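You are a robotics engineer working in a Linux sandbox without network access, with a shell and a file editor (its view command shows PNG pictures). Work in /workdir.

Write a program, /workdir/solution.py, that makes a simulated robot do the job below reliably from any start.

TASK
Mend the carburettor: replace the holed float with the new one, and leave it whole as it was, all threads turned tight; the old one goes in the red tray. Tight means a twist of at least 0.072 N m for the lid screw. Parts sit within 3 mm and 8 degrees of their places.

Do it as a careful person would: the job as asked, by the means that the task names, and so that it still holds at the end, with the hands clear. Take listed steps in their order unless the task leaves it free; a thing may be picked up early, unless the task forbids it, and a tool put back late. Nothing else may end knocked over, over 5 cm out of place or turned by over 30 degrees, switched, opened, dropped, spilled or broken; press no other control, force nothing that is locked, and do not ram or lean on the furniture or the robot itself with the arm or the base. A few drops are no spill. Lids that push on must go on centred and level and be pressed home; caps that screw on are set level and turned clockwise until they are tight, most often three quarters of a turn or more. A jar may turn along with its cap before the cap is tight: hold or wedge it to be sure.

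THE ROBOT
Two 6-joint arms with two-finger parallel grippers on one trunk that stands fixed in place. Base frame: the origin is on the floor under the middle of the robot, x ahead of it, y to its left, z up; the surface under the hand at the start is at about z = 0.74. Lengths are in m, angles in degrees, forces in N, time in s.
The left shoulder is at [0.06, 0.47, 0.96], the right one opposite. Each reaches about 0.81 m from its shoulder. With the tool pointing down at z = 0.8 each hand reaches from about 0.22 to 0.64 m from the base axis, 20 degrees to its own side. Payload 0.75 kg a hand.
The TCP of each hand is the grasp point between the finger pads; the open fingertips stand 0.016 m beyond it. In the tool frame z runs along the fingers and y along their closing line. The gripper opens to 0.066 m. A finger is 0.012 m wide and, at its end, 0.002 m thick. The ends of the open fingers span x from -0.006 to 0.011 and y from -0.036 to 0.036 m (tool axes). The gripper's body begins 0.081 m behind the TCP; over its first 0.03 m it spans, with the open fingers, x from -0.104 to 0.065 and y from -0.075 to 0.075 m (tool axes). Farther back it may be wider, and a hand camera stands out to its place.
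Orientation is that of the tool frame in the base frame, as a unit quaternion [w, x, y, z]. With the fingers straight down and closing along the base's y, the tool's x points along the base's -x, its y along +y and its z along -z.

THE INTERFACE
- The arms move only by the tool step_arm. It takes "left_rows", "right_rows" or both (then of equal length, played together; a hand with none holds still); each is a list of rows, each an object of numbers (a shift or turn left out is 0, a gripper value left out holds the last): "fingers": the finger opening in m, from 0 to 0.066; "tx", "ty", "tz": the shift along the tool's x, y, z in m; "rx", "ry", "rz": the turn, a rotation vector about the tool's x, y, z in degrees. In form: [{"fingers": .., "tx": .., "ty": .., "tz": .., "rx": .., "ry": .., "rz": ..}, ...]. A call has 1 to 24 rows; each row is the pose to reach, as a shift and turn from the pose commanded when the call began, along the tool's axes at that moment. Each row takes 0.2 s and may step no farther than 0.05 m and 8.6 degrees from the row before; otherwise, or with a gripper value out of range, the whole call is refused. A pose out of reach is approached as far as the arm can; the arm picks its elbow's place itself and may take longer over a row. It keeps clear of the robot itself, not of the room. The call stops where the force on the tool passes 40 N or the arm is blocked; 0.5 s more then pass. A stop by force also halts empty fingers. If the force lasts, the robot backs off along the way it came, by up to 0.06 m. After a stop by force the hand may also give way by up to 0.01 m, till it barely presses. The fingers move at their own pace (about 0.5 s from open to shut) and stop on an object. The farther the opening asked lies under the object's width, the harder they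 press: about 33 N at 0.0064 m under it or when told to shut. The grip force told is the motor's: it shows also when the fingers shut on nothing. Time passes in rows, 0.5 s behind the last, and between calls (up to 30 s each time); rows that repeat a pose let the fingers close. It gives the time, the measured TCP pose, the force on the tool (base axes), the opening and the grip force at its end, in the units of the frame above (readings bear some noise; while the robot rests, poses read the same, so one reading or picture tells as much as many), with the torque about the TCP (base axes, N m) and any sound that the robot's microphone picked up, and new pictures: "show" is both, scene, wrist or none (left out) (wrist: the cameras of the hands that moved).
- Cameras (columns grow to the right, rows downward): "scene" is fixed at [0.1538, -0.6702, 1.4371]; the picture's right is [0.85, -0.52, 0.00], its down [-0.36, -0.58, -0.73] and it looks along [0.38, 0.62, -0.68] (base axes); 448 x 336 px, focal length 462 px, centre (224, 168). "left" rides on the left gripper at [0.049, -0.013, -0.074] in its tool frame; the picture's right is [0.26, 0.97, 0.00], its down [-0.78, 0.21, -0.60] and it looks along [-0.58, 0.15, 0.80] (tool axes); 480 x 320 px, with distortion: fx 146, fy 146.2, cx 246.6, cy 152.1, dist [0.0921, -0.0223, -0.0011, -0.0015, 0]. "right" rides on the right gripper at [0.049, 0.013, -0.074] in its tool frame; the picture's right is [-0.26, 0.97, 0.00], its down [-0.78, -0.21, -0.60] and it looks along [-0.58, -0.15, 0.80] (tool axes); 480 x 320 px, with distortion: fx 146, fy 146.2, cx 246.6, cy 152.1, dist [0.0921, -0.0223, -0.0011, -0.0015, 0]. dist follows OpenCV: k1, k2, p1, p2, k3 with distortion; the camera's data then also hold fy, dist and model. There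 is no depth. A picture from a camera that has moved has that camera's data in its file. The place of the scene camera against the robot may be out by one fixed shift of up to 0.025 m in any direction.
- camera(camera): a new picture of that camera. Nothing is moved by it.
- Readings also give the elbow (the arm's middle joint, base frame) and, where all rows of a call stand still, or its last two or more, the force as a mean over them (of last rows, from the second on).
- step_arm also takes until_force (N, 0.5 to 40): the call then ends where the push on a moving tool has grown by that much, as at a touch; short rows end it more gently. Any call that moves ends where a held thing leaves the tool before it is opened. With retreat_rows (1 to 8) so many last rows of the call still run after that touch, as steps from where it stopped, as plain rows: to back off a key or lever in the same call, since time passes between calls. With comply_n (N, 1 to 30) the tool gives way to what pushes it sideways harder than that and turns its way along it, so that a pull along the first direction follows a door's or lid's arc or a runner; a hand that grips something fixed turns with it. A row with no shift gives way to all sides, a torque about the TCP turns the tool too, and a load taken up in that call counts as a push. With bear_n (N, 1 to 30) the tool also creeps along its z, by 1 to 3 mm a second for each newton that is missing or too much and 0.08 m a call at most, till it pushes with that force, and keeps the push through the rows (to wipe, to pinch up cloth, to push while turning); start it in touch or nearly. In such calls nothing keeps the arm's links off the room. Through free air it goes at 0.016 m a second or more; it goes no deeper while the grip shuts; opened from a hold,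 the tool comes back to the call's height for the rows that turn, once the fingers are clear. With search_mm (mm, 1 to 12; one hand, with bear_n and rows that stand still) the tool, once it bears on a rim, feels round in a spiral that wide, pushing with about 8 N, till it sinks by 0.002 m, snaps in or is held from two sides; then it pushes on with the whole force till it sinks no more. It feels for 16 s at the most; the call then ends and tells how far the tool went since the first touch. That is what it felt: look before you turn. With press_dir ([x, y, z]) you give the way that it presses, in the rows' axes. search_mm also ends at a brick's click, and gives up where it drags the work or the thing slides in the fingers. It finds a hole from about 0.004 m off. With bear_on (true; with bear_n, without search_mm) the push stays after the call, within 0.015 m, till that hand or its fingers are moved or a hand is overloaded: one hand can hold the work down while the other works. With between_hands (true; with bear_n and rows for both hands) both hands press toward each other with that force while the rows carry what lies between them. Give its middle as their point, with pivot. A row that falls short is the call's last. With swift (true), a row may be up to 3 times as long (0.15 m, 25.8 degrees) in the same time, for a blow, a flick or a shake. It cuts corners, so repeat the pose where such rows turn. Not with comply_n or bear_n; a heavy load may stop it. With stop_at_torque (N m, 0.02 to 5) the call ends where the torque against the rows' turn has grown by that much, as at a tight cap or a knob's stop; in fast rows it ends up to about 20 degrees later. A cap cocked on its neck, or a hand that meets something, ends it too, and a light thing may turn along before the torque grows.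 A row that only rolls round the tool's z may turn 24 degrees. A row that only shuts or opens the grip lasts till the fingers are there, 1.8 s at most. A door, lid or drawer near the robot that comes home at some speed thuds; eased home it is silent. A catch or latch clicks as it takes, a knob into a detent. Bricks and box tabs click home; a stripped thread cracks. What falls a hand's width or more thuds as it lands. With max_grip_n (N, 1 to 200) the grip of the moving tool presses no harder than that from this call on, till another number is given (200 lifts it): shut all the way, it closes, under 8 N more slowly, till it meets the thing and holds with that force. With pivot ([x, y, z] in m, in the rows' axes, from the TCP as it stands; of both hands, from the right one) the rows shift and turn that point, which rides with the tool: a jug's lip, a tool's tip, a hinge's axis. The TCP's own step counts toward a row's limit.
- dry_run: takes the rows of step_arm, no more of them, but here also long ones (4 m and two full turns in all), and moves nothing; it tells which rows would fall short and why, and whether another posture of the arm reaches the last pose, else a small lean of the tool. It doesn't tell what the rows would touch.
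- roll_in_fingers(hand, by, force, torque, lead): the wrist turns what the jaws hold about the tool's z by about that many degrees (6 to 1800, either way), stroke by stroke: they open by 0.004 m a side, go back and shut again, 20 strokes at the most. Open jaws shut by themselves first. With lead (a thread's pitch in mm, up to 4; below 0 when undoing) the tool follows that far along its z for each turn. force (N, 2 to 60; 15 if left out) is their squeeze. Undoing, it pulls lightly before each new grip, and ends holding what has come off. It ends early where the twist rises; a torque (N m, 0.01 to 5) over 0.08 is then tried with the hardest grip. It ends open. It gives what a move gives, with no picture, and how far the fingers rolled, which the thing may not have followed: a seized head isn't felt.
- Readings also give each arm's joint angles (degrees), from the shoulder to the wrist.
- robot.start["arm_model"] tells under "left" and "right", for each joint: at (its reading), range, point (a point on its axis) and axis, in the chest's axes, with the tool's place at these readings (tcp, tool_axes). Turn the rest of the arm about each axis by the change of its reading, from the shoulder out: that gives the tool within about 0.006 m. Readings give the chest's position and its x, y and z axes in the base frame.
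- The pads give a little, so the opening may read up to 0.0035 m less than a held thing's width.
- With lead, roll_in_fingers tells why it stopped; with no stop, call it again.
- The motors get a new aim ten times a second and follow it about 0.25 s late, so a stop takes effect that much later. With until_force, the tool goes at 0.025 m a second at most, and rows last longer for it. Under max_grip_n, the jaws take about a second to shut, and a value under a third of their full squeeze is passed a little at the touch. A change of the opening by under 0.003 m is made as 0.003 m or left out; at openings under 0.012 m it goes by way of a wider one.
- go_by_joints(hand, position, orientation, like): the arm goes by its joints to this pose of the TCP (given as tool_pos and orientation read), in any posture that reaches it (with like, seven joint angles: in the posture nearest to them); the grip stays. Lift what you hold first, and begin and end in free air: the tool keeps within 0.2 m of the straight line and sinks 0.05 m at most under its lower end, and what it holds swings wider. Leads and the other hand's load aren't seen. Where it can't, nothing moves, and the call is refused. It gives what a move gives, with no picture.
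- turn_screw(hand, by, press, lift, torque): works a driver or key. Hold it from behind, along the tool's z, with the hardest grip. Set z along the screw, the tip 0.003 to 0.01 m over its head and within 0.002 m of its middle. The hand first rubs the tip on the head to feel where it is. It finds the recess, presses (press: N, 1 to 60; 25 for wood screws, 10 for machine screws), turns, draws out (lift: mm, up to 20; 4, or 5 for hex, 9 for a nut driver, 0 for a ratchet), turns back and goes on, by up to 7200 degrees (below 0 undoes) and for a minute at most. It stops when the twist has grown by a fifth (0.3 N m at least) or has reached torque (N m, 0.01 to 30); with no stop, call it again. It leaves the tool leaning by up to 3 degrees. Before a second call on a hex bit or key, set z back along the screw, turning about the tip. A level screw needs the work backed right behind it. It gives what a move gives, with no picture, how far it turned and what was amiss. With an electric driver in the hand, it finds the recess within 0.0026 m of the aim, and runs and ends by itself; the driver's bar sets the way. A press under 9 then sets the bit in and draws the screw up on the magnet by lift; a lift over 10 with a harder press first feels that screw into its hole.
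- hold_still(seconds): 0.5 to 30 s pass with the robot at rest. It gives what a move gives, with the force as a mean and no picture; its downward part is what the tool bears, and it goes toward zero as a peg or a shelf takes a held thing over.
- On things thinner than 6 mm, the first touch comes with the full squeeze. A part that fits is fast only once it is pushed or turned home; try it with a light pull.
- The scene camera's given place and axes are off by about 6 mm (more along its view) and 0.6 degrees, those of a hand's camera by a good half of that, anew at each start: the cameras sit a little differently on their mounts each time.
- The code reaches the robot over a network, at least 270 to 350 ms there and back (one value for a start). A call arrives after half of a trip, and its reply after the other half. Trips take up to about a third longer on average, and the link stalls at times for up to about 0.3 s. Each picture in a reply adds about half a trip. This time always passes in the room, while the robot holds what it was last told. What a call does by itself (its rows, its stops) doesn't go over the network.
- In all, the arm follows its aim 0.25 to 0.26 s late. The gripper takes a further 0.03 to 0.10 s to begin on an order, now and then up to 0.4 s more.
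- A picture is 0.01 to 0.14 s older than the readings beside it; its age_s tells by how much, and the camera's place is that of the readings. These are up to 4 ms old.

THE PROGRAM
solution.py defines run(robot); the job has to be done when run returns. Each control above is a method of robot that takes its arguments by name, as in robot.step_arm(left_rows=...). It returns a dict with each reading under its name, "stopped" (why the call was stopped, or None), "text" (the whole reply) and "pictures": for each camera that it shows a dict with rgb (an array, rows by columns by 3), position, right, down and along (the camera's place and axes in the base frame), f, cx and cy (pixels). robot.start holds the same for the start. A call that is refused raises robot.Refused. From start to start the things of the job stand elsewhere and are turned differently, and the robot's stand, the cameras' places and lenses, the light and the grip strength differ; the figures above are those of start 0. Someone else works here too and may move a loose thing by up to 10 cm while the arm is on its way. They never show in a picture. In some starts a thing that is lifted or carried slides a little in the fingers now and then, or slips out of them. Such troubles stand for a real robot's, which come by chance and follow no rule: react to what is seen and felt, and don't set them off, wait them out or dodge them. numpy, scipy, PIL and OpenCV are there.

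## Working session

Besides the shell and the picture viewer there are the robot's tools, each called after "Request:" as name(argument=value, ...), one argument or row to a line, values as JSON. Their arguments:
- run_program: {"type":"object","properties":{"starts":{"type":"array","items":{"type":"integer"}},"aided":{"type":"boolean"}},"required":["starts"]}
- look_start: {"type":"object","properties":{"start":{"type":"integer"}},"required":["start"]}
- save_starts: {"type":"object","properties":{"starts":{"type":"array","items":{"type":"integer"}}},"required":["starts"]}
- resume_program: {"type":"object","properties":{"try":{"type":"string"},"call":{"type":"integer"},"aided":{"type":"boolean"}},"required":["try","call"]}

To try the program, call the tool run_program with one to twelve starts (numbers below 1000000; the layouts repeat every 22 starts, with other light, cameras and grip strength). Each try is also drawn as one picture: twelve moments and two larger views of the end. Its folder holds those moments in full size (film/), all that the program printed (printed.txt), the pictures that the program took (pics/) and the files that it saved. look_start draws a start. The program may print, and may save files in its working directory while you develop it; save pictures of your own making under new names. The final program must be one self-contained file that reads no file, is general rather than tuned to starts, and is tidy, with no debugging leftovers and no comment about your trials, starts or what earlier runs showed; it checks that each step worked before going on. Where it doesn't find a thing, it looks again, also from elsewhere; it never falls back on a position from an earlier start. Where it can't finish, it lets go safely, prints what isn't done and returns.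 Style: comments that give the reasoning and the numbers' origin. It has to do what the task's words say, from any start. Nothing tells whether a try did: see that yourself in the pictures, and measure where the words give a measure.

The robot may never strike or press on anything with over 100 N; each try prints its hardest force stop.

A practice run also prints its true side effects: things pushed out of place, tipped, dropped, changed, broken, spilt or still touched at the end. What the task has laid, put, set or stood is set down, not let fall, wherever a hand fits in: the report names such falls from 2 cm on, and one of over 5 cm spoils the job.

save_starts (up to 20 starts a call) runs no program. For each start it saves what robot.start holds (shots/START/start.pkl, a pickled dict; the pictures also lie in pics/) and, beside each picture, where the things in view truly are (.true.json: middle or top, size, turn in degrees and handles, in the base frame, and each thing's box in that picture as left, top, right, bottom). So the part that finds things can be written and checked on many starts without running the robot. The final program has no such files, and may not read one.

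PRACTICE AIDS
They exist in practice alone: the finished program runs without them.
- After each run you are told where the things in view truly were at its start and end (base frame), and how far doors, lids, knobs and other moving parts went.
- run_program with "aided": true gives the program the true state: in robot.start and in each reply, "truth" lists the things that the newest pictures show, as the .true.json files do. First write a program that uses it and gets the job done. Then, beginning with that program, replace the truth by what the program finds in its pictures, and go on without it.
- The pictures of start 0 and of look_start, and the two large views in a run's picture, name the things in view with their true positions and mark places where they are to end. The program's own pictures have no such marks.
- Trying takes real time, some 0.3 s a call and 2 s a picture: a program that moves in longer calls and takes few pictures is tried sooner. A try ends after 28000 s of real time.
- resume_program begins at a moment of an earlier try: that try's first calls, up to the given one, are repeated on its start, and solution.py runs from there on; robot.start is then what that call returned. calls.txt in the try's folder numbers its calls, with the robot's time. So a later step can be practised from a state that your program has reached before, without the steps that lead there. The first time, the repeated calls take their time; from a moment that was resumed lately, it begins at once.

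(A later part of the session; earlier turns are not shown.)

```bash
cd /workdir && cat src/f_job.py
```

```text
# -------------------------------------------------------------------- the job

class Job:
    """Takes the carburettor apart and puts it together again, one arm at a time."""

    STEEPEST = 38          # lean of the fingers, in degrees, at which the hand still clears the bench
    STEEPEST_IN_BORE = 24  # and at which they still fit into the chamber beside the float's stem
    STROKE = 88.0          # degrees; further round, the fingers would meet the lid's boss
    RISE = Screw.PITCH * STROKE / 360

    def __init__(self, robot):
        self.arms = [Arm(robot, "right"), Arm(robot, "left")]
        self.bench = Bench()
        self.arm = None  # the one that is over the bench
        self.calibrated = []

    # -- arms

    def park(self, arm):
        """Draw an arm back to its own side, well over the bench."""
        point = np.array([0.25, 0.38 * arm.side, BENCH_HEIGHT + 0.26]) - arm.origin + arm.error[6:9]
        arm.travel(hand_pose(point, 0))

    def other_arm(self):
        return next(arm for arm in self.arms if arm is not self.arm)

    def use(self, arm):
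        """Make room for an arm, and calibrate it the first time."""
        if arm is not self.arm:
            self.park(self.arm or self.arms[1])
            self.arm = arm
        if arm not in self.calibrated:
            self.calibrate(arm)
            self.calibrated.append(arm)
        return arm

    def calibrate(self, arm):
        """Find the camera's place on the hand, and then the hand's place by the carburettor."""
        points = [(0.02, 0)] if self.calibrated else [(0.46, -0.1), (0.46, -0.25), (0.46, 0.05), (0.36, -0.1)]
        nominal, best = arm.mount, 0.0
        for tries, (swing, point) in enumerate(itertools.product((0, 35, -35, 15, -15), points)):
            arm.travel(arm.view_of(point, 0.22, swing))
            if best < 0.65:
                shots = []
                for opening in (OPEN, 0.042, 0.02):
                    arm.set_fingers(opening)
                    shots.append((arm.look(), arm.opening))
                mount, matched = fit_mount(nominal, shots)
                if matched > best:
                    arm.mount, best = mount, matched
            # A true fit explains two thirds of the fingers' outline or more, unless the light is very poor.
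            if best > 0.62 - 0.06 * tries and self.bench.find_carburettor(arm):
                break
        else:
            raise Failure("the carburettor is nowhere to be seen")
        # Views from other sides tell the joints' offsets from one another.
        for height, swing in ((0.17, -50 * arm.side), (0.15, 0), (0.19, 40 * arm.side)):
            arm.travel(arm.view_of((0.02, 0), height, swing))
            if not self.bench.look(arm).located and not self.bench.find_carburettor(arm):
                raise Failure("the carburettor cannot be made out from close by")

    def survey(self):
        bench, (right, left) = self.bench, self.arms
        self.use(right)
        left.origin = right.origin - right.error[6:9]
        for point in bench.VIEWS[1:4]:
            right.travel(right.view_of(point, 0.2))
            picture = bench.look(right)
            for thing in (bench.tray, bench.new_float, bench.block):
                bench.spot(right, picture, thing)
        for thing in (bench.tray, bench.new_float):
            if thing.pose is None:
                self.find(thing)
        # Each screw goes to the arm that reaches it upright, or else to the right one.
        for screw in bench.screws:
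            screw.arm = min(self.arms, key=lambda arm: max(arm.distance(bench.lid_hole(screw)[:3, 3]), 0.6))

    def find(self, thing):
        """Search for a thing with the arm at work, and then, if its hand is free, with the other."""
        if self.bench.search(self.arm, thing):
            return
        if self.arm.held or not self.bench.search(self.use(self.other_arm()), thing):
            raise Failure(f"the {thing.name} is nowhere to be seen")

    def confirm(self, picture, thing):
        """Make sure that a thing on the bench is still where the hand is making for."""
        planned = thing.pose
        if not self.bench.spot(self.arm, picture, thing):
            self.find(thing)
            raise Mishap(f"the {thing.name} was not where it had been")
        if np.linalg.norm((thing.pose - planned)[:3, 3]) > 0.025:
            raise Mishap(f"the {thing.name} has been moved")

    def persist(self, step, *arguments):
        """Do a step, and after a mishap free the hand and begin it again."""
        for _ in range(5):
            try:
                return step(*arguments)
            except Mishap as mishap:
                trouble = mishap
                print(f"Trying again: {mishap}.")
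                self.free_hand()
        raise Failure(str(trouble))

    def free_hand(self):
        """Set down whatever the hand holds, and raise it."""
        arm = self.arm
        if not arm.held:
            arm.set_fingers(max(arm.opening, 0.014))
        arm.move(arm.within_reach(shift(z=0.02) @ arm.tool()), pace=0.006)
        if arm.held and arm.held not in self.bench.screws:
            self.set_aside(arm, [arm])

    # -- carrying

    def hand_yaw(self, arm, thing, T):
        """How the hand is turned at a thing's pose: leaning outward then reaches farthest."""
        if thing in self.bench.screws:
            return -90 * arm.side
        if thing is self.bench.lid and max(arm.distance([T[:2, 3], (0, 0)])) < UPRIGHT_REACH + 0.015:
            return yaw_of(T) - 90 * arm.side  # the camera is then over an ear, and sees how the lid is turned
        return arm.bearing(T[:3, 3])

    def lean_for(self, arm, thing, T):
        """The least lean at which an arm can lift a thing straight up from a pose, and some to spare."""
        yaw = self.hand_yaw(arm, thing, T)
        point = thing.grip_point(T) + (0, 0, 0.045)
        for lean in range(0, self.STEEPEST + 1, 2):
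            if arm.posture(hand_pose(point, yaw, lean, thing.pad)) is not None:
                return lean + 2 * (lean > 0)
        return np.inf

    def grip(self, arm, thing, T):
        """Shut the fingers on a thing that stands at a pose, and note how it sits in them."""
        arm.set_fingers(0)
        if abs(arm.opening - thing.width) > 0.0025:
            arm.set_fingers(thing.opening)
            raise Mishap(f"the fingers missed the {thing.name}")
        thing.hold = self.hold_of(arm, thing, T)
        thing.pose, thing.seated, arm.held = None, False, thing

    def hold_of(self, arm, thing, T):
        """The pads centre a thing and bring its axis into their plane."""
        tool = arm.tool()
        point = apply(inverse(tool), thing.grip_point(T)) * (1, 0, 1)
        lean = np.degrees(np.arctan2(-tool[2, 0], -tool[2, 2]))
        yaw = yaw_of(T) - yaw_of(tool @ DOWN)
        return shift(*point) @ DOWN @ turn("y", lean) @ turn("z", yaw) @ shift(z=-thing.grip_height)

    def release(self, arm):
        """Open the fingers and lift them off; returns the thing."""
        arm.relax()
        thing, arm.held = arm.held, None
        T = arm.tool() @ thing.hold
        thing.yaw = yaw_of(T)
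        thing.pose = shift(*T[:3, 3]) @ turn("z", thing.yaw)
        arm.set_fingers(thing.width + 0.014)
        arm.move(arm.within_reach(shift(z=0.025) @ arm.tool(), thing.pad), pace=0.005)
        return thing

    def pick(self, arm, thing, lean):
        def target(height):
            point = thing.grip_point(thing.pose) + (0, 0, height)
            return hand_pose(point, self.hand_yaw(arm, thing, thing.pose), lean, thing.pad)

        def check():
            picture = self.bench.look(arm)
            if not thing.seated and thing is not self.bench.old_float:
                self.confirm(picture, thing)

        self.use(arm)
        arm.travel(arm.within_reach(target(0.075), thing.pad), fingers=thing.opening)
        check()
        arm.move(target(0.028), pace=0.01)
        check()
        arm.settle(target(0.022), 1.2 * MM, 2.5 * MM)
        arm.move(target(0), pace=0.004)
        arm.settle(target(0), 1.5 * MM, 1.2 * MM, tries=4)
        lifted = target(0.045)
        self.grip(arm, thing, thing.pose)
        arm.move(lifted, pace=0.005)

    def holding_at(self, arm, T, yaw=None):
        """The tool's pose that brings the held thing to T, or turned about T's axis so that the hand has `yaw`."""
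        tool = T @ inverse(arm.held.hold)
        if yaw is not None:
            tool = T @ turn("z", yaw - yaw_of(tool @ DOWN)) @ inverse(arm.held.hold)
        return tool

    def lower(self, arm, target):
        """Bring the tool down to a pose, or until it rests; returns how far above the pose that is.

        The arm is soft, so aiming 3 mm too deep presses with only a few newtons.
        """
        for beyond in (0.003, 0.005, 0.007):
            arm.move(shift(z=-beyond) @ target, pace=0.003, touching=True)
            height = arm.tool()[2, 3] - target[2, 3]
            if height < 1.5 * MM or arm.force[2] > 9:  # friction alone reads up to 5 N
                break
        return height

    def set_down(self, arm, T, yaw):
        target = self.holding_at(arm, T, yaw)
        arm.move(arm.within_reach(shift(z=0.012) @ target, arm.held.pad), pace=0.01)
        self.bench.look(arm)
        self.lower(arm, arm.within_reach(target, arm.held.pad))
        self.release(arm).pose[2, 3] = T[2, 3]

    def set_aside(self, arm, arms):
        """Stand the held thing on a free spot that the given arms can reach."""
        bench, thing, spot = self.bench, arm.held, None
        for point in bench.VIEWS:
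            last, spot = spot, bench.free_spot(thing, arms)
            if spot is None:
                arm.travel(arm.view_of(point, 0.2))
            elif last is not None and np.linalg.norm((spot - last)[:3, 3]) < 0.03:
                break  # it is still free when seen from above it
            else:
                above = self.holding_at(arm, shift(z=0.115) @ spot, self.hand_yaw(arm, thing, spot))
                arm.travel(arm.within_reach(above))
            bench.look(arm)
        if spot is None:
            raise Failure(f"there is no room to set the {thing.name} down")
        self.set_down(arm, spot, self.hand_yaw(arm, thing, spot))

    def put_in_tray(self, arm):
        bench, tray = self.bench, self.bench.tray
        for _ in range(3):
            planned = tray.pose
            yaw = arm.bearing(planned[:3, 3])
            arm.travel(arm.within_reach(self.holding_at(arm, shift(z=0.09) @ planned, yaw)))
            if not bench.spot(arm, bench.look(arm), tray):
                self.find(tray)
            if np.linalg.norm((tray.pose - planned)[:3, 3]) < 0.02:
                break
        floor = tray.pose @ shift(z=TRAY_FLOOR * MM)
        if arm.posture(self.holding_at(arm, floor, yaw)) is None:
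            floor = shift(*-0.02 * unit(arm.offset(floor[:3, 3]))) @ floor  # 8 mm are still left to the wall
        if arm.posture(self.holding_at(arm, floor, yaw)) is None:
            raise Mishap("the tray is out of this hand's reach")
        self.set_down(arm, floor, yaw)

    def fit_in(self, arm, seat, depth, yaw):
        """Lower the held thing straight into the chamber, which it enters by `depth`."""
        bench, thing = self.bench, arm.held

        def target(height):
            return arm.within_reach(self.holding_at(arm, shift(z=height) @ seat, yaw), thing.pad)

        arm.travel(target(depth + 0.025))
        bench.fit_hold(arm, bench.look(arm))
        for _ in range(4):
            arm.move(target(depth + 0.008), pace=0.006)
            picture = bench.look(arm)
            bench.fit_hold(arm, picture)
            arm.settle(target(depth + 0.005), 0.7 * MM, 1.5 * MM, 0.7, tries=15)
            # A deep part is tried at the mouth first, so that a miss presses no harder.
            stages = [depth - 0.006, 0] if depth > 0.01 else [0]
            if picture.located and all(self.lower(arm, target(height)) < 2.5 * MM + depth / 20 for height in stages):
                self.release(arm)
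                thing.pose, thing.seated = seat, True
                return
        raise Mishap(f"the {thing.name} will not go in")

    def carry(self, thing, goal, put):
        """Bring a thing to the pose goal() and put(arm) it there; by way of the bench if no arm reaches both."""
        for _ in range(3):
            if thing.pose is None:
                self.find(thing)
            leans = {arm: (self.lean_for(arm, thing, thing.pose), self.lean_for(arm, thing, goal()))
                     for arm in self.arms}
            arm = min(self.arms, key=lambda a: max(leans[a]) + 5 * (a is not self.arm))
            in_bore = thing.seated or np.linalg.norm(goal()[:2, 3]) < MM
            if max(leans[arm]) <= (self.STEEPEST_IN_BORE if in_bore else self.STEEPEST):
                self.pick(arm, thing, max(leans[arm]))
                return put(arm)
            self.move_aside(thing, [min(self.arms, key=lambda a: leans[a][1])])
        raise Failure(f"neither arm can bring the {thing.name} to its place")

    def move_aside(self, thing, takers):
        """Move a thing to a free spot within easy reach of the arms that will need it."""
        if thing.pose is None:
            self.find(thing)
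        leans = {arm: self.lean_for(arm, thing, thing.pose) for arm in self.arms}
        arm = min(self.arms, key=lambda a: leans[a] + 5 * (a is not self.arm))
        arms = [a for a in self.arms if a is arm or a in takers]
        spot, lean = self.bench.free_spot(thing, arms), leans[arm]
        if spot is not None:
            lean = max(lean, self.lean_for(arm, thing, spot))
        if np.isinf(lean):
            raise Failure(f"the {thing.name} is out of reach")
        self.pick(arm, thing, lean)
        self.set_aside(arm, arms)

    # -- screws

    def at_head(self, arm, screw, hole, height, yaw, lean=0.0):
        """The fingers round a screw's head that stands `height` over a hole."""
        point = screw.grip_point(shift(z=height) @ hole)
        target = arm.within_reach(hand_pose(point, yaw, lean, screw.pad), screw.pad)
        # Leaning lowers a corner of the open fingertips, 7 mm from their middle.
        return shift(z=0.007 * np.sin(np.radians(tilt_of(target @ DOWN)))) @ target

    def approach(self, arm, target, opening):
        """Bring the open fingers to a pose just over a screw, without brushing it."""
        if np.linalg.norm(arm.miss(target)[3:5]) > 0.025:
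            arm.travel(shift(z=0.02) @ target, fingers=opening)
            self.bench.look(arm)
        else:
            arm.set_fingers(opening)
            rise = (target - arm.tool())[2, 3]
            if rise > 0.004:
                arm.move(shift(z=rise) @ arm.tool(), pace=0.004)
        arm.move(target, pace=0.006)

    def inspect(self, arm, screw):
        """Look at a screw in the lid from close above, and measure how far its head stands out."""
        bench, hole = self.bench, self.bench.lid_hole(screw)
        for yaw in (-90, -70, -110):
            self.approach(arm, self.at_head(arm, screw, hole, 0.014, yaw * arm.side), screw.opening)
            picture = bench.look(arm)
            lift = bench.head_lift(arm, picture, hole)
            if picture.located and lift is not None:
                screw.lift = float(np.clip(lift, 0, Screw.TRAVEL))
                return lift
        raise Failure(f"the {screw.name} cannot be seen in the lid")

    def straddle(self, arm, screw, hole):
        """Lower the open fingers on either side of a screw's head until their tips rest; returns whether they do.

        Only 2.8 mm of the head are straight-sided, and touch gives the height better than sight does.
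        """
        yaw = -90 * arm.side
        arm.settle(self.at_head(arm, screw, hole, 0.013, yaw), 1.0 * MM, 3 * MM)
        return self.lower(arm, self.at_head(arm, screw, hole, 0, yaw)) < 1.5 * MM

    def swivel(self, arm, screw, degrees, fingers, pace=20.0):
        """Turn the hand about a screw in the lid; returns whether it ends round the head with its tips on the lid."""
        rest = self.at_head(arm, screw, self.bench.lid_hole(screw), -MM, -90 * arm.side)
        arm.swivel(rest, screw.pad, degrees, fingers, pace)
        off = apply(arm.tool(), screw.pad) - apply(rest, screw.pad)
        aside, lean = np.linalg.norm(off[:2]), tilt_of(arm.tool() @ DOWN) - tilt_of(rest @ DOWN)
        # A tip that has come down on the head stands at least 2.8 mm higher, but a centred one clears it.
        return aside < 2.5 * MM and lean < 3 and off[2] < (4 * MM if aside < 1.3 * MM else 1.6 * MM + screw.lift / 2)

    def regrip(self, arm, screw, sense):
        """Bring the open fingers round a screw's head, ready for a stroke."""
        hole, yaw = self.bench.lid_hole(screw), -90 * arm.side - sense * self.STROKE / 2
        for attempt in range(9):
            if attempt % 3 == 2:
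                self.inspect(arm, screw)
            if apply(arm.tool(), screw.pad)[2] > hole[2, 3] + 0.011:
                self.straddle(arm, screw, hole)
            if self.swivel(arm, screw, yaw - yaw_of(arm.tool() @ DOWN), screw.opening):
                return
        raise Mishap(f"the fingers will not settle round the {screw.name}")

    def stroke(self, arm, screw, sense, degrees=STROKE, pace=20.0):
        """Turn a screw by a stroke of the wrist: anticlockwise for sense 1, clockwise for -1."""
        for attempt in range(6):
            if attempt % 2:
                self.inspect(arm, screw)
            self.regrip(arm, screw, sense)
            self.swivel(arm, screw, sense * degrees, 0, pace)
            if abs(arm.opening - screw.width) < 1.2 * MM:
                screw.lift = float(np.clip(screw.lift + sense * self.RISE, 0, Screw.TRAVEL))
                return
        raise Mishap(f"the fingers keep missing the {screw.name}")

    def wind(self, arm, screw, sense, strokes, pace=20.0):
        for _ in range(strokes):
            self.stroke(arm, screw, sense, pace=pace)

    def draw_out(self, arm, screw):
        """Pull lightly on a screw while turning it; returns whether it came."""
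        self.stroke(arm, screw, 1, self.STROKE - 25)
        low, point = arm.tool(), apply(arm.tool(), screw.pad)
        screw.hold = self.hold_of(arm, screw, self.bench.lid_hole(screw) @ shift(z=Screw.TRAVEL))
        # The arm is so soft that a thread which still holds just keeps it down.
        arm.move(shift(*point) @ shift(z=0.009) @ turn("z", 20) @ shift(*-point) @ low, pace=0.003, touching=True)
        if arm.opening > screw.width / 2 and arm.tool()[2, 3] - low[2, 3] > 0.004:
            screw.seated, arm.held = False, screw
            arm.move(arm.within_reach(shift(z=0.012) @ arm.tool(), screw.pad), pace=0.004)
            return True
        self.lower(arm, low)
        return False

    def plant(self, arm, screw, hole, spot_mouth, depth):
        """Stand the held screw `depth` deep in hole(screw), whose mouth spot_mouth(arm, picture, screw) finds.

        With 1 mm of play it may take some pecks.
        """
        def tip():
            return apply(screw.hold, (0, 0, -SHANK * MM))

        def target(place, height, aside=0.0):
            T = shift(*place[:3, 3]) @ shift(y=aside, z=height + SHANK * MM)
            return arm.within_reach(self.holding_at(arm, T, -90 * arm.side), tip())

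        def check():
            picture = self.bench.look(arm)
            self.bench.fit_screw_hold(arm, picture)
            return spot_mouth(arm, picture, screw)

        arm.travel(target(hole(screw), 0.045))
        mouth = check()
        # The pads fix the screw's tip crosswise, but along them it may have tipped unseen.
        for aside in MM * np.array([0, 0, 1, -1, 0, 2, -2, 1, -1, 3, -3, 0, 4, -4, 2, -2]):
            arm.move(target(mouth, 0.012), pace=0.006)
            mouth = check()
            arm.settle(target(mouth, 0.003, aside), 0.5 * MM, 1 * MM, tries=15)
            arm.move(target(mouth, -0.005, aside), pace=0.002, touching=True)
            if mouth[2, 3] - apply(arm.tool(), tip())[2] > 0.002:
                if np.linalg.norm((hole(screw) - mouth)[:2, 3]) > 0.7 * MM:
                    # The shank draws a turned lid back until the tip is over the thread.
                    arm.settle(target(hole(screw), -0.0035, aside), 0.5 * MM, 1.5 * MM)
                if self.lower(arm, target(hole(screw), -depth, aside)) < 2 * MM:
                    self.release(arm).pose = None
                    return
            arm.move(arm.within_reach(shift(z=0.008) @ arm.tool(), tip()), pace=0.004)
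        raise Failure(f"the {screw.name} will not go into its hole")

    def spot_block_hole(self, arm, picture, screw):
        self.confirm(picture, self.bench.block)
        return self.bench.block_hole(screw)

    def unscrew(self, arm, screw):
        """Undo a screw until it comes away in the fingers."""
        for _ in range(8):
            lift = self.inspect(arm, screw)
            if lift > 0.9 * MM:
                break
            self.wind(arm, screw, 1, 3, pace=4.0)  # a tight screw gives way only slowly to fingers
            self.wind(arm, screw, 1, 9)
        else:
            raise Failure(f"the {screw.name} will not come undone")
        for _ in range(8):
            self.wind(arm, screw, 1, max(round((Screw.TRAVEL - screw.lift) / self.RISE), 0) + 2)
            if self.draw_out(arm, screw):
                return
        raise Failure(f"the {screw.name} will not come out")

    def take_out(self, screw):
        """Unscrew a screw and stand it in the block; on its flat tip on the bench if the block is too far off."""
        bench, arm = self.bench, self.use(screw.arm)
        if not arm.held:
            self.unscrew(arm, screw)
        if bench.block.pose is not None and arm.distance(bench.block_hole(screw)[:3, 3]) < UPRIGHT_REACH + 0.015:
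            self.plant(arm, screw, bench.block_hole, self.spot_block_hole, 0.003)
            screw.in_block = True
        else:
            self.set_aside(arm, [arm])

    def fetch(self, arm, screw):
        """Pick up a parked screw, with the fingertips 1 mm under its head.

        It would be cocked if they closed off its middle, or touched the light block and dragged it along.
        """
        bench = self.bench

        def target(height):
            return self.at_head(arm, screw, screw.pose, height - 0.0026, -90 * arm.side)

        def find(picture):
            if not bench.spot_screw(arm, picture, screw):
                raise Mishap(f"the {screw.name} is not where it was stood")

        screw.pose = bench.place_of(arm, screw)
        for height, go in ((0.05, arm.travel), (0.016, arm.move)):
            go(target(height), 0.02)
            picture = bench.look(arm)
            if screw.in_block:
                self.confirm(picture, bench.block)
                screw.pose = bench.place_of(arm, screw)
        find(picture)
        arm.settle(target(0.01), 1.0 * MM, 3 * MM)
        arm.move(target(0), pace=0.003)
        for _ in range(5):
            find(bench.look(arm))
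            if np.all(np.abs(arm.miss(target(0))[3:]) < MM * np.array([2, 0.7, 1.5])):
                break
            arm.settle(target(0), 0.5 * MM, 0.8 * MM, tries=6)
        self.grip(arm, screw, screw.pose)
        screw.in_block = False
        arm.move(arm.within_reach(shift(z=0.02) @ arm.tool(), screw.pad), pace=0.003)

    def put_back(self, screw):
        """Stand a parked screw in its hole in the lid."""
        bench, arm = self.bench, self.use(screw.arm)
        if screw.in_block or screw.pose is not None:
            self.fetch(arm, screw)
        if arm.held:
            self.plant(arm, screw, bench.lid_hole, bench.spot_lid_hole, 0.006)
        screw.seated, bench.lid.pose = True, SEAT
        self.inspect(arm, screw)

    def tighten(self, screw):
        """Run a screw down until its head is on the lid, and then turn it tight."""
        arm = self.use(screw.arm)
        for _ in range(8):
            if self.inspect(arm, screw) < 0.7 * MM:
                break
            self.wind(arm, screw, -1, max(round(screw.lift / self.RISE) - 2, 4))
        else:
            raise Failure(f"the {screw.name} does not go down its thread")
        if screw.owed is None:
            self.wind(arm, screw, -1, 8)
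            screw.owed = int(np.clip(6 + 2.5 * (33 - arm.grip), 6, 40))
        while screw.owed:
            self.stroke(arm, screw, -1, pace=4.0)
            screw.owed -= 1
        self.inspect(arm, screw)

    # -- steps

    def remove_lid(self):
        self.move_aside(self.bench.lid, [])

    def remove_old_float(self):
        bench = self.bench
        self.carry(bench.old_float, lambda: bench.tray.pose, self.put_in_tray)

    def fit_new_float(self):
        seat, depth = shift(z=CHAMBER_FLOOR * MM), (RIM - CHAMBER_FLOOR) * MM
        self.carry(self.bench.new_float, lambda: seat, lambda arm: self.fit_in(arm, seat, depth, arm.bearing((0, 0))))

    def replace_lid(self):
        bench = self.bench
        self.carry(bench.lid, lambda: SEAT, lambda arm: self.fit_in(arm, SEAT, SPIGOT * MM, None))
        arm = self.arm
        # From here the camera looks straight down on the lid, which shows clear of the fingers.
        arm.move(arm.within_reach(hand_pose((0, -0.035 * arm.side, 0.125), -90 * arm.side)), 0.03)
        if not bench.check_lid(arm):
            raise Mishap("the lid does not sit square on the chamber")

    def steps(self):
        right, left = self.bench.screws
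        return [
            ("find the carburettor and the parts", self.survey),
            ("take the right screw out", self.take_out, right),
            ("take the left screw out", self.take_out, left),
            ("lift the lid off", self.remove_lid),
            ("put the holed float in the red tray", self.remove_old_float),
            ("put the new float in the chamber", self.fit_new_float),
            ("put the lid back on", self.replace_lid),
            ("put the left screw back", self.put_back, left),
            ("put the right screw back", self.put_back, right),
            ("tighten the right screw", self.tighten, right),
            ("tighten the left screw", self.tighten, left),
        ]


def run(robot):
    job = Job(robot)
    steps = job.steps()
    try:
        while steps:
            job.persist(*steps[0][1:])
            steps.pop(0)
        print("The carburettor is mended.")
    except (Failure, robot.Refused) as trouble:
        print(f"Giving up: {trouble}. Not done: " + "; ".join(step[0] for step in steps) + ".")
    try:
        job.free_hand()
        if job.arm.held:
            job.set_aside(job.arm, [job.arm])
        job.park(job.arm)
    except (Failure, robot.Refused) as trouble:
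        print(f"The hand could not be drawn back: {trouble}.")
```

```bash
cd /workdir && cat src/e_things.py src/c_models.py
```

```text
# --------------------------------------------------------------------- things

class Thing:
    """A loose thing: its shape, how it is gripped, and where it is."""

    def __init__(self, name, solids, grip_height=0.0, pad=(0, 0, 0), width=0.0, opening=0.0, foot=0.0):
        self.name, self.solids = name, solids
        self.grip_height = grip_height * MM  # this point of its axis goes to ...
        self.pad = np.array(pad) * MM        # ... this point between the fingertips
        self.width, self.opening = width * MM, opening * MM
        self.foot = foot * MM                # how far it reaches below its frame
        points = np.vstack([solid.points for solid in solids])
        self.size = np.ptp(points, axis=0)
        self.radius = np.linalg.norm(points[:, :2], axis=1).max()
        self.pose = None   # where it stands, if that is known
        self.hold = None   # its pose in the tool, while a hand has it
        self.yaw = 0.0     # as last seen, to tell its two alike ends apart
        self.seated = False  # in its place on the carburettor

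    def grip_point(self, T):
        return apply(T, (0, 0, self.grip_height))


class Screw(Thing):
    PITCH = 0.7 * MM   # an M4 thread
    TRAVEL = 3.5 * MM  # how far the head rises until the thread lets go

    def __init__(self, side):
        # The fingertips, which are centred at x = 3 mm, come down to 1.7 mm above the head's under face.
        super().__init__("left screw" if side > 0 else "right screw", SCREW, 3.7, (3, 0, 14), 7.7, 14, SHANK)
        self.side = side
        self.lift = 0.0    # of its head over the lid
        self.owed = None   # slow strokes that it still needs to be tight
        self.arm = None    # the one that turns it
        self.in_block = False


class Bench:
    """What is known of the bench and the things on it, and how the hand cameras find it out."""

    CELL = 5 * MM
    # Points to look at, round the carburettor, when searching.
    VIEWS = MM * np.array([(0, 0), (20, 130), (30, -150), (-130, 0), (110, 120), (110, -90),
                           (-120, 160), (-100, -200), (40, 240), (60, -260)])

    def __init__(self):
        self.lid = Thing("lid", LID, 17, (2, 0, 11), 22.5, 40, SPIGOT)
        self.old_float = Thing("holed float", DULL_FLOAT, 40, (2, 0, 9), 10.2, 25)
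        self.new_float = Thing("new float", FLOAT, 40, (2, 0, 9), 10.2, 30)
        self.block = Thing("screw block", BLOCK)
        self.tray = Thing("red tray", TRAY)
        self.screws = [Screw(-1), Screw(1)]
        self.things = [self.lid, self.old_float, self.new_float, self.block, self.tray, *self.screws]
        self.lid.pose, self.old_float.pose = SEAT, shift(z=CHAMBER_FLOOR * MM)
        for thing in (self.lid, self.old_float, *self.screws):
            thing.seated = True
        xs, ys = np.arange(-0.3, 0.2, self.CELL), np.arange(-0.35, 0.35, self.CELL)
        self.cells = np.stack(np.meshgrid(xs, ys, [0.0], indexing="ij"), -1)[:, :, 0]
        self.bare = np.zeros(self.cells.shape[:2], bool)

    # -- where things are

    def lid_hole(self, screw):
        return SEAT @ shift(y=screw.side * SCREW_Y * MM, z=LID_TOP * MM)

    def block_hole(self, screw):
        return self.block.pose @ shift(x=screw.side * BLOCK_HOLE * MM, z=BLOCK_TOP * MM)

    def place_of(self, arm, thing):
        if thing is arm.held:
            return arm.tool() @ thing.hold
        if thing in self.screws and thing.seated:
            return self.lid_hole(thing) @ shift(z=thing.lift)
        if thing in self.screws and thing.in_block and self.block.pose is not None:
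            return self.block_hole(thing) @ shift(z=BLOCK_LIFT * MM)
        return thing.pose

    def solids(self, arm, *without):
        """The known things in the frame of an arm's camera."""
        to_camera = inverse(arm.camera())
        places = [(thing, self.place_of(arm, thing)) for thing in self.things if thing not in without]
        return [(solid, to_camera @ T) for thing, T in places if T is not None for solid in thing.solids]

    def surroundings(self, arm, *without):
        """All that may hide something or stand behind it."""
        to_camera = inverse(arm.camera())
        return self.solids(arm, *without) + [(solid, to_camera) for solid in BODY] + arm.fingers()

    # -- looking

    def locate(self, arm, picture, reaches):
        """Learn the arm's true pose from the carburettor, which is bolted down."""
        if self.lid.seated:
            return arm.locate(picture, BODY + moved(LID, self.lid.pose), self.solids(arm, self.lid), reaches)
        return arm.locate(picture, BODY, self.solids(arm), reaches)

    def look(self, arm):
        picture = arm.look()
        picture.located = any(self.locate(arm, picture, reaches).used for reaches in ((4, 3, 2), (9, 6, 4, 3, 2)))
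        picture.names = colour_names(picture, arm.camera())
        if arm.tool()[2, 3] > 0.13:
            self.map_bare(arm, picture)
        return picture

    def find_carburettor(self, arm):
        """Put the work frame on the blue patch that has the carburettor's outline.

        The engine's base and the leaflet's drawings are blue too, but fail the outline.
        """
        picture, camera = arm.look(), arm.camera()
        names = colour_names(picture, camera)
        best, most, origins = None, 40, [arm.origin]
        for plate, length, width in patches(picture, camera, names == "blue", 0.005, gap=9):
            if 0.07 < length < 0.2 and width > 0.04:
                origins.append(arm.origin + (plate[:3, 3] - BODY[0].points.mean(0)) * (1, 1, 0))
        for origin in origins:
            trial = copy.copy(arm)
            trial.origin = origin
            fit = self.locate(trial, picture, (12, 8, 5, 3, 2))
            if fit.used and fit.matched > most:
                best, most = trial, fit.matched
        if best:
            arm.origin, arm.error, arm.doubt = best.origin, best.error, best.doubt
        return best is not None

    def fit_thing(self, arm, picture, thing, guess, spread, reaches):
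        """The pose of a thing near a guess and how much outline bears it out; None if it isn't there."""
        riders = [screw for screw in self.screws if screw.in_block] if thing is self.block else []
        others, to_camera = self.surroundings(arm, thing, *riders), inverse(arm.camera())
        fit = fit_model(picture, thing.solids, lambda v: to_camera @ guess @ small_move(v), spread, others, reaches)
        T = guess @ small_move(fit.values)
        scene = [(solid, to_camera @ T) for solid in thing.solids] + others
        if fit.matched >= 12 and fit.share >= 0.6 and colour_share(picture, picture.names, scene,
                                                                    len(thing.solids)) >= 0.55:
            return T, fit.matched
        return None

    def spot(self, arm, picture, thing):
        """Find a thing that stands on the bench: where it was last, or else anywhere in the picture."""
        def standing(T, yaw):
            return shift(T[0, 3], T[1, 3], thing.foot + np.clip(T[2, 3] - thing.foot, -2 * MM, 2 * MM)) @ turn("z", yaw)

        # The arm's idea of the bench's height is good to 2 mm, of its level to a third of a degree.
        spread = [0.005, 0.005, 0.15, 8 * MM, 8 * MM, 2 * MM]
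        found = []
        if thing.pose is not None:
            found.append(self.fit_thing(arm, picture, thing, standing(thing.pose, thing.yaw), spread, (6, 4, 3, 2)))
        if not any(found):
            long_way = 90 * (thing.size[1] > thing.size[0] + MM)
            mask = picture.names == thing.solids[0].colour
            for patch, length, width in patches(picture, arm.camera(), mask, thing.size[2] / 2):
                sizes = np.array([length, width]) / np.sort(thing.size[:2])[::-1]
                if 0.6 < sizes.min() and sizes.max() < 2.2 and np.linalg.norm(patch[:2, 3]) < 0.36:
                    yaw = thing.yaw + wrap(yaw_of(patch) - long_way - thing.yaw, 180)
                    found.append(self.fit_thing(arm, picture, thing, standing(patch @ shift(z=thing.foot), yaw), spread, (8, 5, 3, 2)))
        if any(found):
            thing.pose = max(filter(None, found), key=lambda result: result[1])[0]
            thing.yaw = yaw_of(thing.pose)
        return any(found)

    def search(self, arm, thing):
        """Look round the bench for a thing, beginning where it was last; returns whether it was found."""
        last = [] if thing.pose is None else [thing.pose[:2, 3]]
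        for point in last + list(self.VIEWS):
            arm.travel(arm.view_of(point, 0.2), fingers=None if arm.held else 0.02)
            if self.spot(arm, self.look(arm), thing):
                return True
        thing.pose = None
        return False

    def fit_hold(self, arm, picture):
        """Measure how the held thing sits in the fingers. The pads leave it free to slide and to tip between them."""
        thing = arm.held
        about = shift(*thing.pad)
        # Tipping and sliding along the line of sight look much alike, so it counts
        # as upright as it was picked up unless that leaves the outline unexplained.
        stages = [(0.015, (3, 2, 2)), (0.3, (8, 5, 3, 2, 2))]
        others, needed = self.surroundings(arm, thing), 15
        if thing is self.lid:
            stages, needed = [(tipping, (6,) + reaches) for tipping, reaches in stages], 30

        def hold(v):
            return about @ small_move(v) @ inverse(about) @ thing.hold

        for tipping, reaches in stages:
            spread = [0.003, tipping, 0.12 if thing is self.lid else 0.01, 2 * MM, 0.3 * MM, 1.2 * MM]
            fit = fit_model(picture, thing.solids, lambda v: inverse(arm.mount) @ hold(v), spread, others, reaches, 2.0)
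            if fit.matched >= needed and fit.share >= 0.6:
                thing.hold = hold(fit.values)
                return True
        return False

    def check_lid(self, arm):
        """Whether the lid lies flat on the chamber with its holes over the threads, to half a millimetre."""
        self.lid.seated = False
        picture = self.look(arm)
        self.lid.seated = True
        to_camera = inverse(arm.camera())
        fit = fit_model(picture, LID, lambda v: to_camera @ SEAT @ small_move(v),
                        [0.05, 0.05, 0.15, 1.5 * MM, 1.5 * MM, 2 * MM], self.surroundings(arm, self.lid), (7, 4, 3, 2, 2))
        off = small_move(fit.values)
        home = (picture.located and fit.matched >= 30 and abs(yaw_of(off)) < 1.3 and tilt_of(off) < 3
                and np.linalg.norm(off[:3, 3]) < 2 * MM)
        self.lid.pose = SEAT if home else SEAT @ off
        return home

    def head_lift(self, arm, picture, hole):
        """How far a screw's head stands over the mouth of a hole, to about 0.5 mm; None if there is no head."""
        poses = [hole @ shift(x=x, z=z) for x in MM * np.arange(-1.5, 1.6, 0.3) for z in MM * np.arange(-3, 9, 0.2)]
        T = match_screw(picture, arm.camera(), poses, 0.0)
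        return None if T is None else T[2, 3] - hole[2, 3]

    def spot_screw(self, arm, picture, screw):
        """Find a parked screw within 6 mm of where it should stand; returns whether it is there."""
        for reach in (6 * MM, 1 * MM):
            steps = np.linspace(-reach, reach, 15)
            T = match_screw(picture, arm.camera(), [shift(x, y) @ screw.pose for x in steps for y in steps],
                            MM * (BLOCK_LIFT if screw.in_block else SHANK))
            if T is None:
                return False
            screw.pose = T
        return True

    def fit_screw_hold(self, arm, picture):
        """Measure where along the pads the held screw sits. It is too small for its tipping to show."""
        screw = arm.held
        holds = [shift(x=x) @ screw.hold for x in MM * np.arange(-4, 4.1, 0.2)]
        hold = match_screw(picture, arm.mount, holds, SHANK * MM)
        screw.hold = screw.hold if hold is None else hold

    def spot_lid_hole(self, arm, picture, screw):
        """Where a screw's empty hole in the lid is. Without screws, the lid turns on its spigot at a touch."""
        hole = self.lid_hole(screw)
        found = match_hole(picture, arm.camera(), [turn("z", yaw) @ hole @ shift(y=y * MM)
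                                                   for yaw in np.arange(-16, 16, 0.3) for y in np.arange(-2, 2.1, 0.4)])
        if found is not None:
            self.lid.pose = SEAT @ turn("z", yaw_of(found))
        return self.lid.pose @ inverse(SEAT) @ hole

    # -- free room

    def map_bare(self, arm, picture):
        """Note which cells of the bench show nothing but bench."""
        points = apply(inverse(arm.camera()), self.cells.reshape(-1, 3))
        pixels = picture.project(points)
        seen = np.flatnonzero(picture.shows(pixels) & (points[:, 2] > 0.1) & (np.linalg.norm(points, axis=1) < 0.45))
        solids = self.surroundings(arm)
        for margin in ((5, 5), (5, -5), (-5, 5), (-5, -5), (0, 0)):  # known things' edges blur into the bench
            seen = seen[first_hits(picture.rays(pixels[seen] + margin), solids)[0] < 0]
        # The screwdriver's shaft mirrors the bench's colour, but shows as a thin line.
        light = picture.rgb.mean(2).astype(np.uint8)
        line = np.abs(np.log((cv2.GaussianBlur(light, (3, 3), 0) + 10.0) / (cv2.medianBlur(light, 15) + 10.0))) > 0.2
        plain = cv2.erode(((picture.names == "bench") & ~line).astype(np.uint8), np.ones((3, 3), np.uint8))
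        columns, rows = pixels[seen].round().astype(int).T
        self.bare.flat[seen] = plain[rows, columns]

    def room(self, moving):
        """For each cell, the distance to the nearest thing other than `moving`, or to what hasn't been seen."""
        room = cv2.distanceTransform(np.pad(self.bare, 1).astype(np.uint8), cv2.DIST_L2, 5)[1:-1, 1:-1] * self.CELL
        for thing in self.things:
            if thing is not moving and thing.pose is not None:
                beyond = np.abs(apply(inverse(thing.pose), self.cells)[..., :2]) - thing.size[:2] / 2
                room = np.minimum(room, np.linalg.norm(np.maximum(beyond, 0), axis=-1))
        return room

    def free_spot(self, thing, arms):
        """A free place for a thing, as easy as may be for the given arms to reach."""
        room, needed = self.room(thing), max(thing.radius, 0.025) + 0.01
        # The hand needs more room beside the carburettor, which is taller than the fingers are long.
        near = np.linalg.norm(self.cells - BODY[0].points.mean(0), axis=-1)
        cost = 0.3 * near + 3 * np.maximum(0.14 - near, 0) - np.minimum(room, needed + 0.025)
        cost += sum(3 * np.maximum(arm.distance(self.cells) - UPRIGHT_REACH + 0.02, 0) for arm in arms)
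        cost[(room < needed) | (self.cells[..., 0] > 0.04)] = np.inf  # the leaflet stands behind
        if np.isinf(cost.min()):
            return None
        return shift(*self.cells.reshape(-1, 3)[np.argmin(cost)]) @ shift(z=thing.foot)


# -------------------------------------------------------------------- models
# Sizes in mm, measured by fitting these shapes to close pictures from many sides.
# The work frame has its origin on the bench under the middle of the float
# chamber, x toward the brass cap, y along the lid's two screws and z up.

RIM = 64.0         # top of the chamber's flange, where the lid lies
LID_TOP = 5.0      # above the rim: the face under the screw heads
BOSS_TOP = 25.0    # above the rim: the boss that the lid is lifted by
SCREW_Y = 31.0     # the screws stand this far to either side
SPIGOT = 4.0       # how far the lid reaches into the chamber


def diamond(radius, ear, low, high):
    return np.vstack([drum(radius, low, high)] + [drum(ear, low, high, 0, y, 16) for y in (-SCREW_Y, SCREW_Y)])


def pipe(*stations):
    """Part of the air passage, along y, from (radius, y) stations."""
    return np.vstack([ring(r, y, 52, 46, 16)[:, [0, 2, 1]] for r, y in stations])


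BODY = [
    Solid(box((-36, 81), (-51.9, 61.2), (0, 4.7)), "blue"),
    *[Solid(drum(5.9, 4.7, 8.8, x, y, 12), "grey") for x in (-25.5, 15.6) for y in (-41.5, 51)],
    Solid(box((32.8, 71.8), (42.5, 51.4), (4.7, 64)), "blue"),
    Solid(drum(15, 4.7, 26), "blue", outline=False),
    Solid(drum(23.2, 25.4, 53), "grey"),
    Solid(diamond(23.5, 6.7, 53, RIM), "grey"),
    Solid(drum(14.8, 80.1, 86.8, 52.1, -0.3), "brass"),
    Solid(drum(2.8, 86, 99, 52, 0, 8), "brass", outline=False),
    Solid(drum(12.5, 45, 81, 52, 0, 16), "grey", outline=False),
    Solid(pipe((15.5, 42), (15.5, -25))),
    Solid(pipe((15.5, -22), (21, -44))),
    Solid(box((15, 45), (-9, 9), (30, 52))),
]

# The lid's frame lies in its under face.
LID = [
    Solid(diamond(23.5, 7, 0, LID_TOP), "grey"),
    Solid(drum(11.5, LID_TOP, BOSS_TOP), "grey"),
    Solid(drum(3.5, BOSS_TOP, 36, sides=16), "brass", outline=False),
]
SEAT = shift(z=RIM * MM)


# A screw's frame lies in the under face of its head.
SHANK = 10.0
SHANK_RADIUS = 2.0
HEAD_RADIUS = 4.1
SCREW = [Solid(np.vstack([drum(HEAD_RADIUS, 0, 2.8, sides=24), ring(3, 4.9, sides=24)]), "brass"),
         Solid(drum(SHANK_RADIUS, -SHANK, 0, sides=16), "brass")]

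# The frames of these lie in their under faces.
FLOAT = [Solid(np.vstack([ring(15.5, 0), drum(17, 1.5, 24.5), ring(15.5, 26)]), "brass"),
         Solid(drum(5.2, 26, 47), "brass")]
DULL_FLOAT = [Solid(s.points / MM) for s in FLOAT]
CHAMBER_FLOOR = 30.0
TRAY = [Solid(np.vstack([box((-55, 55), (-41, 41), (0, 22)), box((-51, 51), (-45, 45), (0, 22))]), "red")]
TRAY_FLOOR = 4.0
BLOCK_TOP = 12.0
BLOCK = [Solid(np.vstack([box((-35, 35), (-13.5, 13.5), (0, BLOCK_TOP)),
                          box((-32.5, 32.5), (-16, 16), (0, BLOCK_TOP))]), "wood")]
BLOCK_HOLE = 18.0  # its two holes lie this far from its middle
BLOCK_LIFT = 2.2   # a screw's head stands this far over it


def match_screw(picture, camera, poses, length):
    """The one of many nearby poses at which a screw best covers the brass in a picture; None if none does.

    A screw is some 12 pixels wide and full of highlights, so its patch says more than its edges do.
    The head shows as a disc, and the `length` of shank that is in sight as a bar with round ends.
    """
    seen = inverse(camera) @ np.array(poses)
    heads, tips = (picture.project(seen[:, :3, 3] + seen[:, :3, 2] * z) for z in (1.7 * MM, -length))
    steps = np.arange(-18, 18.01, 0.6)
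    window = heads.mean(0) + np.stack(np.meshgrid(steps, steps), -1)
    # Dark brass shows best in its hue; highlights are pale in hue, but still far more green than blue.
    hue = -picture.sample(window, chroma(cv2.GaussianBlur(picture.rgb, (0, 0), 0.6)))[..., 1]
    yellow = hue + picture.sample(window) @ (0, 1, -1) / 60
    ground, peak = np.percentile(yellow, (75, 99))  # a screw fills about a tenth of the window
    brass = 5 * (yellow - ground) / max(peak - ground, 0.6) - 2
    scale = picture.focal[0] * MM / seen[:, 2, 3].mean()
    offsets, bars = window.reshape(-1, 2) - heads[:, None], (tips - heads)[:, None]
    shares = np.clip((offsets * bars).sum(2) / np.maximum((bars ** 2).sum(2), 1e-6), 0, 1)
    inside = np.maximum(HEAD_RADIUS * scale - np.linalg.norm(offsets, axis=2),
                        SHANK_RADIUS * scale - np.linalg.norm(offsets - shares[..., None] * bars, axis=2))
    scores = np.clip(inside + 0.5, 0, 1) @ np.clip(brass, -1, 1).ravel()
    return poses[np.argmax(scores)] if scores.max() > 0 else None


def match_hole(picture, camera, poses):
    """The one of many nearby poses at which a screw hole best fits a dark spot in a picture; None if none does."""
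    circles = MM * np.vstack([ring(1, 0, sides=8), ring(4, 0, sides=8)])
    light = picture.sample(picture.project(np.array([apply(inverse(camera) @ T, circles) for T in poses]))).mean(2)
    ratios = light[:, :8].mean(1) / (np.percentile(light[:, 8:], 30, axis=1) + 1)
    return poses[np.argmin(ratios)] if ratios.min() < 0.7 else None


def moved(solids, T):
    return [Solid(apply(T, s.points) / MM, s.colour, s.outline) for s in solids]


# A finger in the tool's frame, with its pad in the plane y = 0.
TIP = 16 * MM  # the fingertips stand this far beyond the TCP
FINGER_EDGES = MM * np.array([
    [(9.1, 3.2, 13.1), (14.1, 13.0, -11.0)],    # along its back
    [(6.5, 0.2, 16.0), (0.9, 0.1, 15.8)],       # across its tip
    [(-1.9, 0.2, 13.8), (-16.0, 4.1, -26.0)],   # along its pad, far from the camera
])
FINGER_HULLS = [
    np.vstack([box((-2, 9.5), (-1, 3), (17,)), box((-16, 17), (2, 18), (-20,))]),
    np.vstack([box((-16, 17), (2, 18), (-20,)), box((-24, 26), (5, 45), (-42,)), box((25,), (4, 45), (-25,))]),
    box((-30, 26), (4, 45), (-42, -80)),
]
FINGERS = {side: [Solid(hull * (1, side, 1)) for hull in FINGER_HULLS] for side in (-1, 1)}


def finger_outline(picture, mount, opening):
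    """Points along the fingers' straight edges (tool frame), with their outward normals in the picture."""
    points, normals = [], []
    to_camera = inverse(mount)
    for side in (-1, 1):
        for (a, b), count, outward in zip(FINGER_EDGES, (14, 4, 20), (-side, side, side)):
            line = (np.linspace(a, b, count) + (0, opening / 2, 0)) * (1, side, 1)
            along = unit(np.gradient(picture.project(apply(to_camera, line)), axis=0))
            points.append(line)
            normals.append(along[:, ::-1] * (-1, 1) * outward)
    return np.vstack(points), np.vstack(normals)


def fit_mount(nominal, shots):
    """Find the camera's true place on the hand from (picture, opening) shots of the fingers, the widest first.

    Returns the mount and the share of the fingers' outline that was matched.
    """
    def mount_of(values):
        return shift(*values[3:]) @ nominal @ small_move(np.r_[values[:3], 0, 0, 0])

    def difference(a, b):
        """The fingers are grey and may be as bright as the bench, so hue counts more than brightness."""
        step = a - b
        return np.linalg.norm(step - 0.7 * step.mean(-1, keepdims=True), axis=-1)

    # A mount is off by up to about 10 mm, too far to match edges at once: try a grid first.
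    steps = np.arange(-12, 12.1, 1.5) * MM
    grid = np.stack(np.meshgrid(steps, steps, steps), -1).reshape(-1, 3)
    score = -(grid ** 2).sum(1) / (12 * MM) ** 2
    for picture, opening in shots:
        points, normals = finger_outline(picture, nominal, opening)
        pixels = picture.project(apply(inverse(nominal), points[None] - grid[:, None]))
        inner, outer = (picture.sample(pixels + k * normals) for k in (-2, 2))
        # Beside a finger lies the same background as in the widest shot; beside one of its facets it doesn't.
        changed = difference(outer, shots[0][0].sample(pixels + 2 * normals))
        score += (np.minimum(difference(inner, outer), 15) - np.minimum(changed, 15)).sum(1) / 15
    values = np.r_[0, 0, 0, grid[np.argmax(score)]]

    prior = np.diag(1 / np.array([np.radians(0.3)] * 3 + [4 * MM] * 3) ** 2)
    for reach in (3, 2, 1.5, 1.5):
        matches = []
        for picture, opening in shots:
            points, normals = finger_outline(picture, mount_of(values), opening)
            pixels = picture.project(apply(inverse(mount_of(values)), points))
            offsets = np.arange(-reach - 1.5, reach + 1.51, 0.5)
            colours = picture.profiles(pixels, normals, offsets)
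            rise = difference(colours[:, 4:], colours[:, :-4])
            index = np.argmax(rise[:, 1:-1], 1) + 1
            edges = pixels + normals * (offsets[index + 2] + peak_offsets(rise, index, 0.5))[:, None]
            found = picture.shows(pixels) & (rise.max(1) > 6)
            matches.append((picture, points[found], edges[found], normals[found]))

        def misses(v):
            to_camera = inverse(mount_of(v))
            return np.concatenate([((picture.project(apply(to_camera, points)) - edges) * normals).sum(1)
                                   for picture, points, edges, normals in matches])

        values, _, _ = robust_steps(misses, values, prior, max(reach / 6, 0.3))
    return mount_of(values), (np.abs(misses(values)) < 0.7).sum() / (len(shots) * len(points))
```

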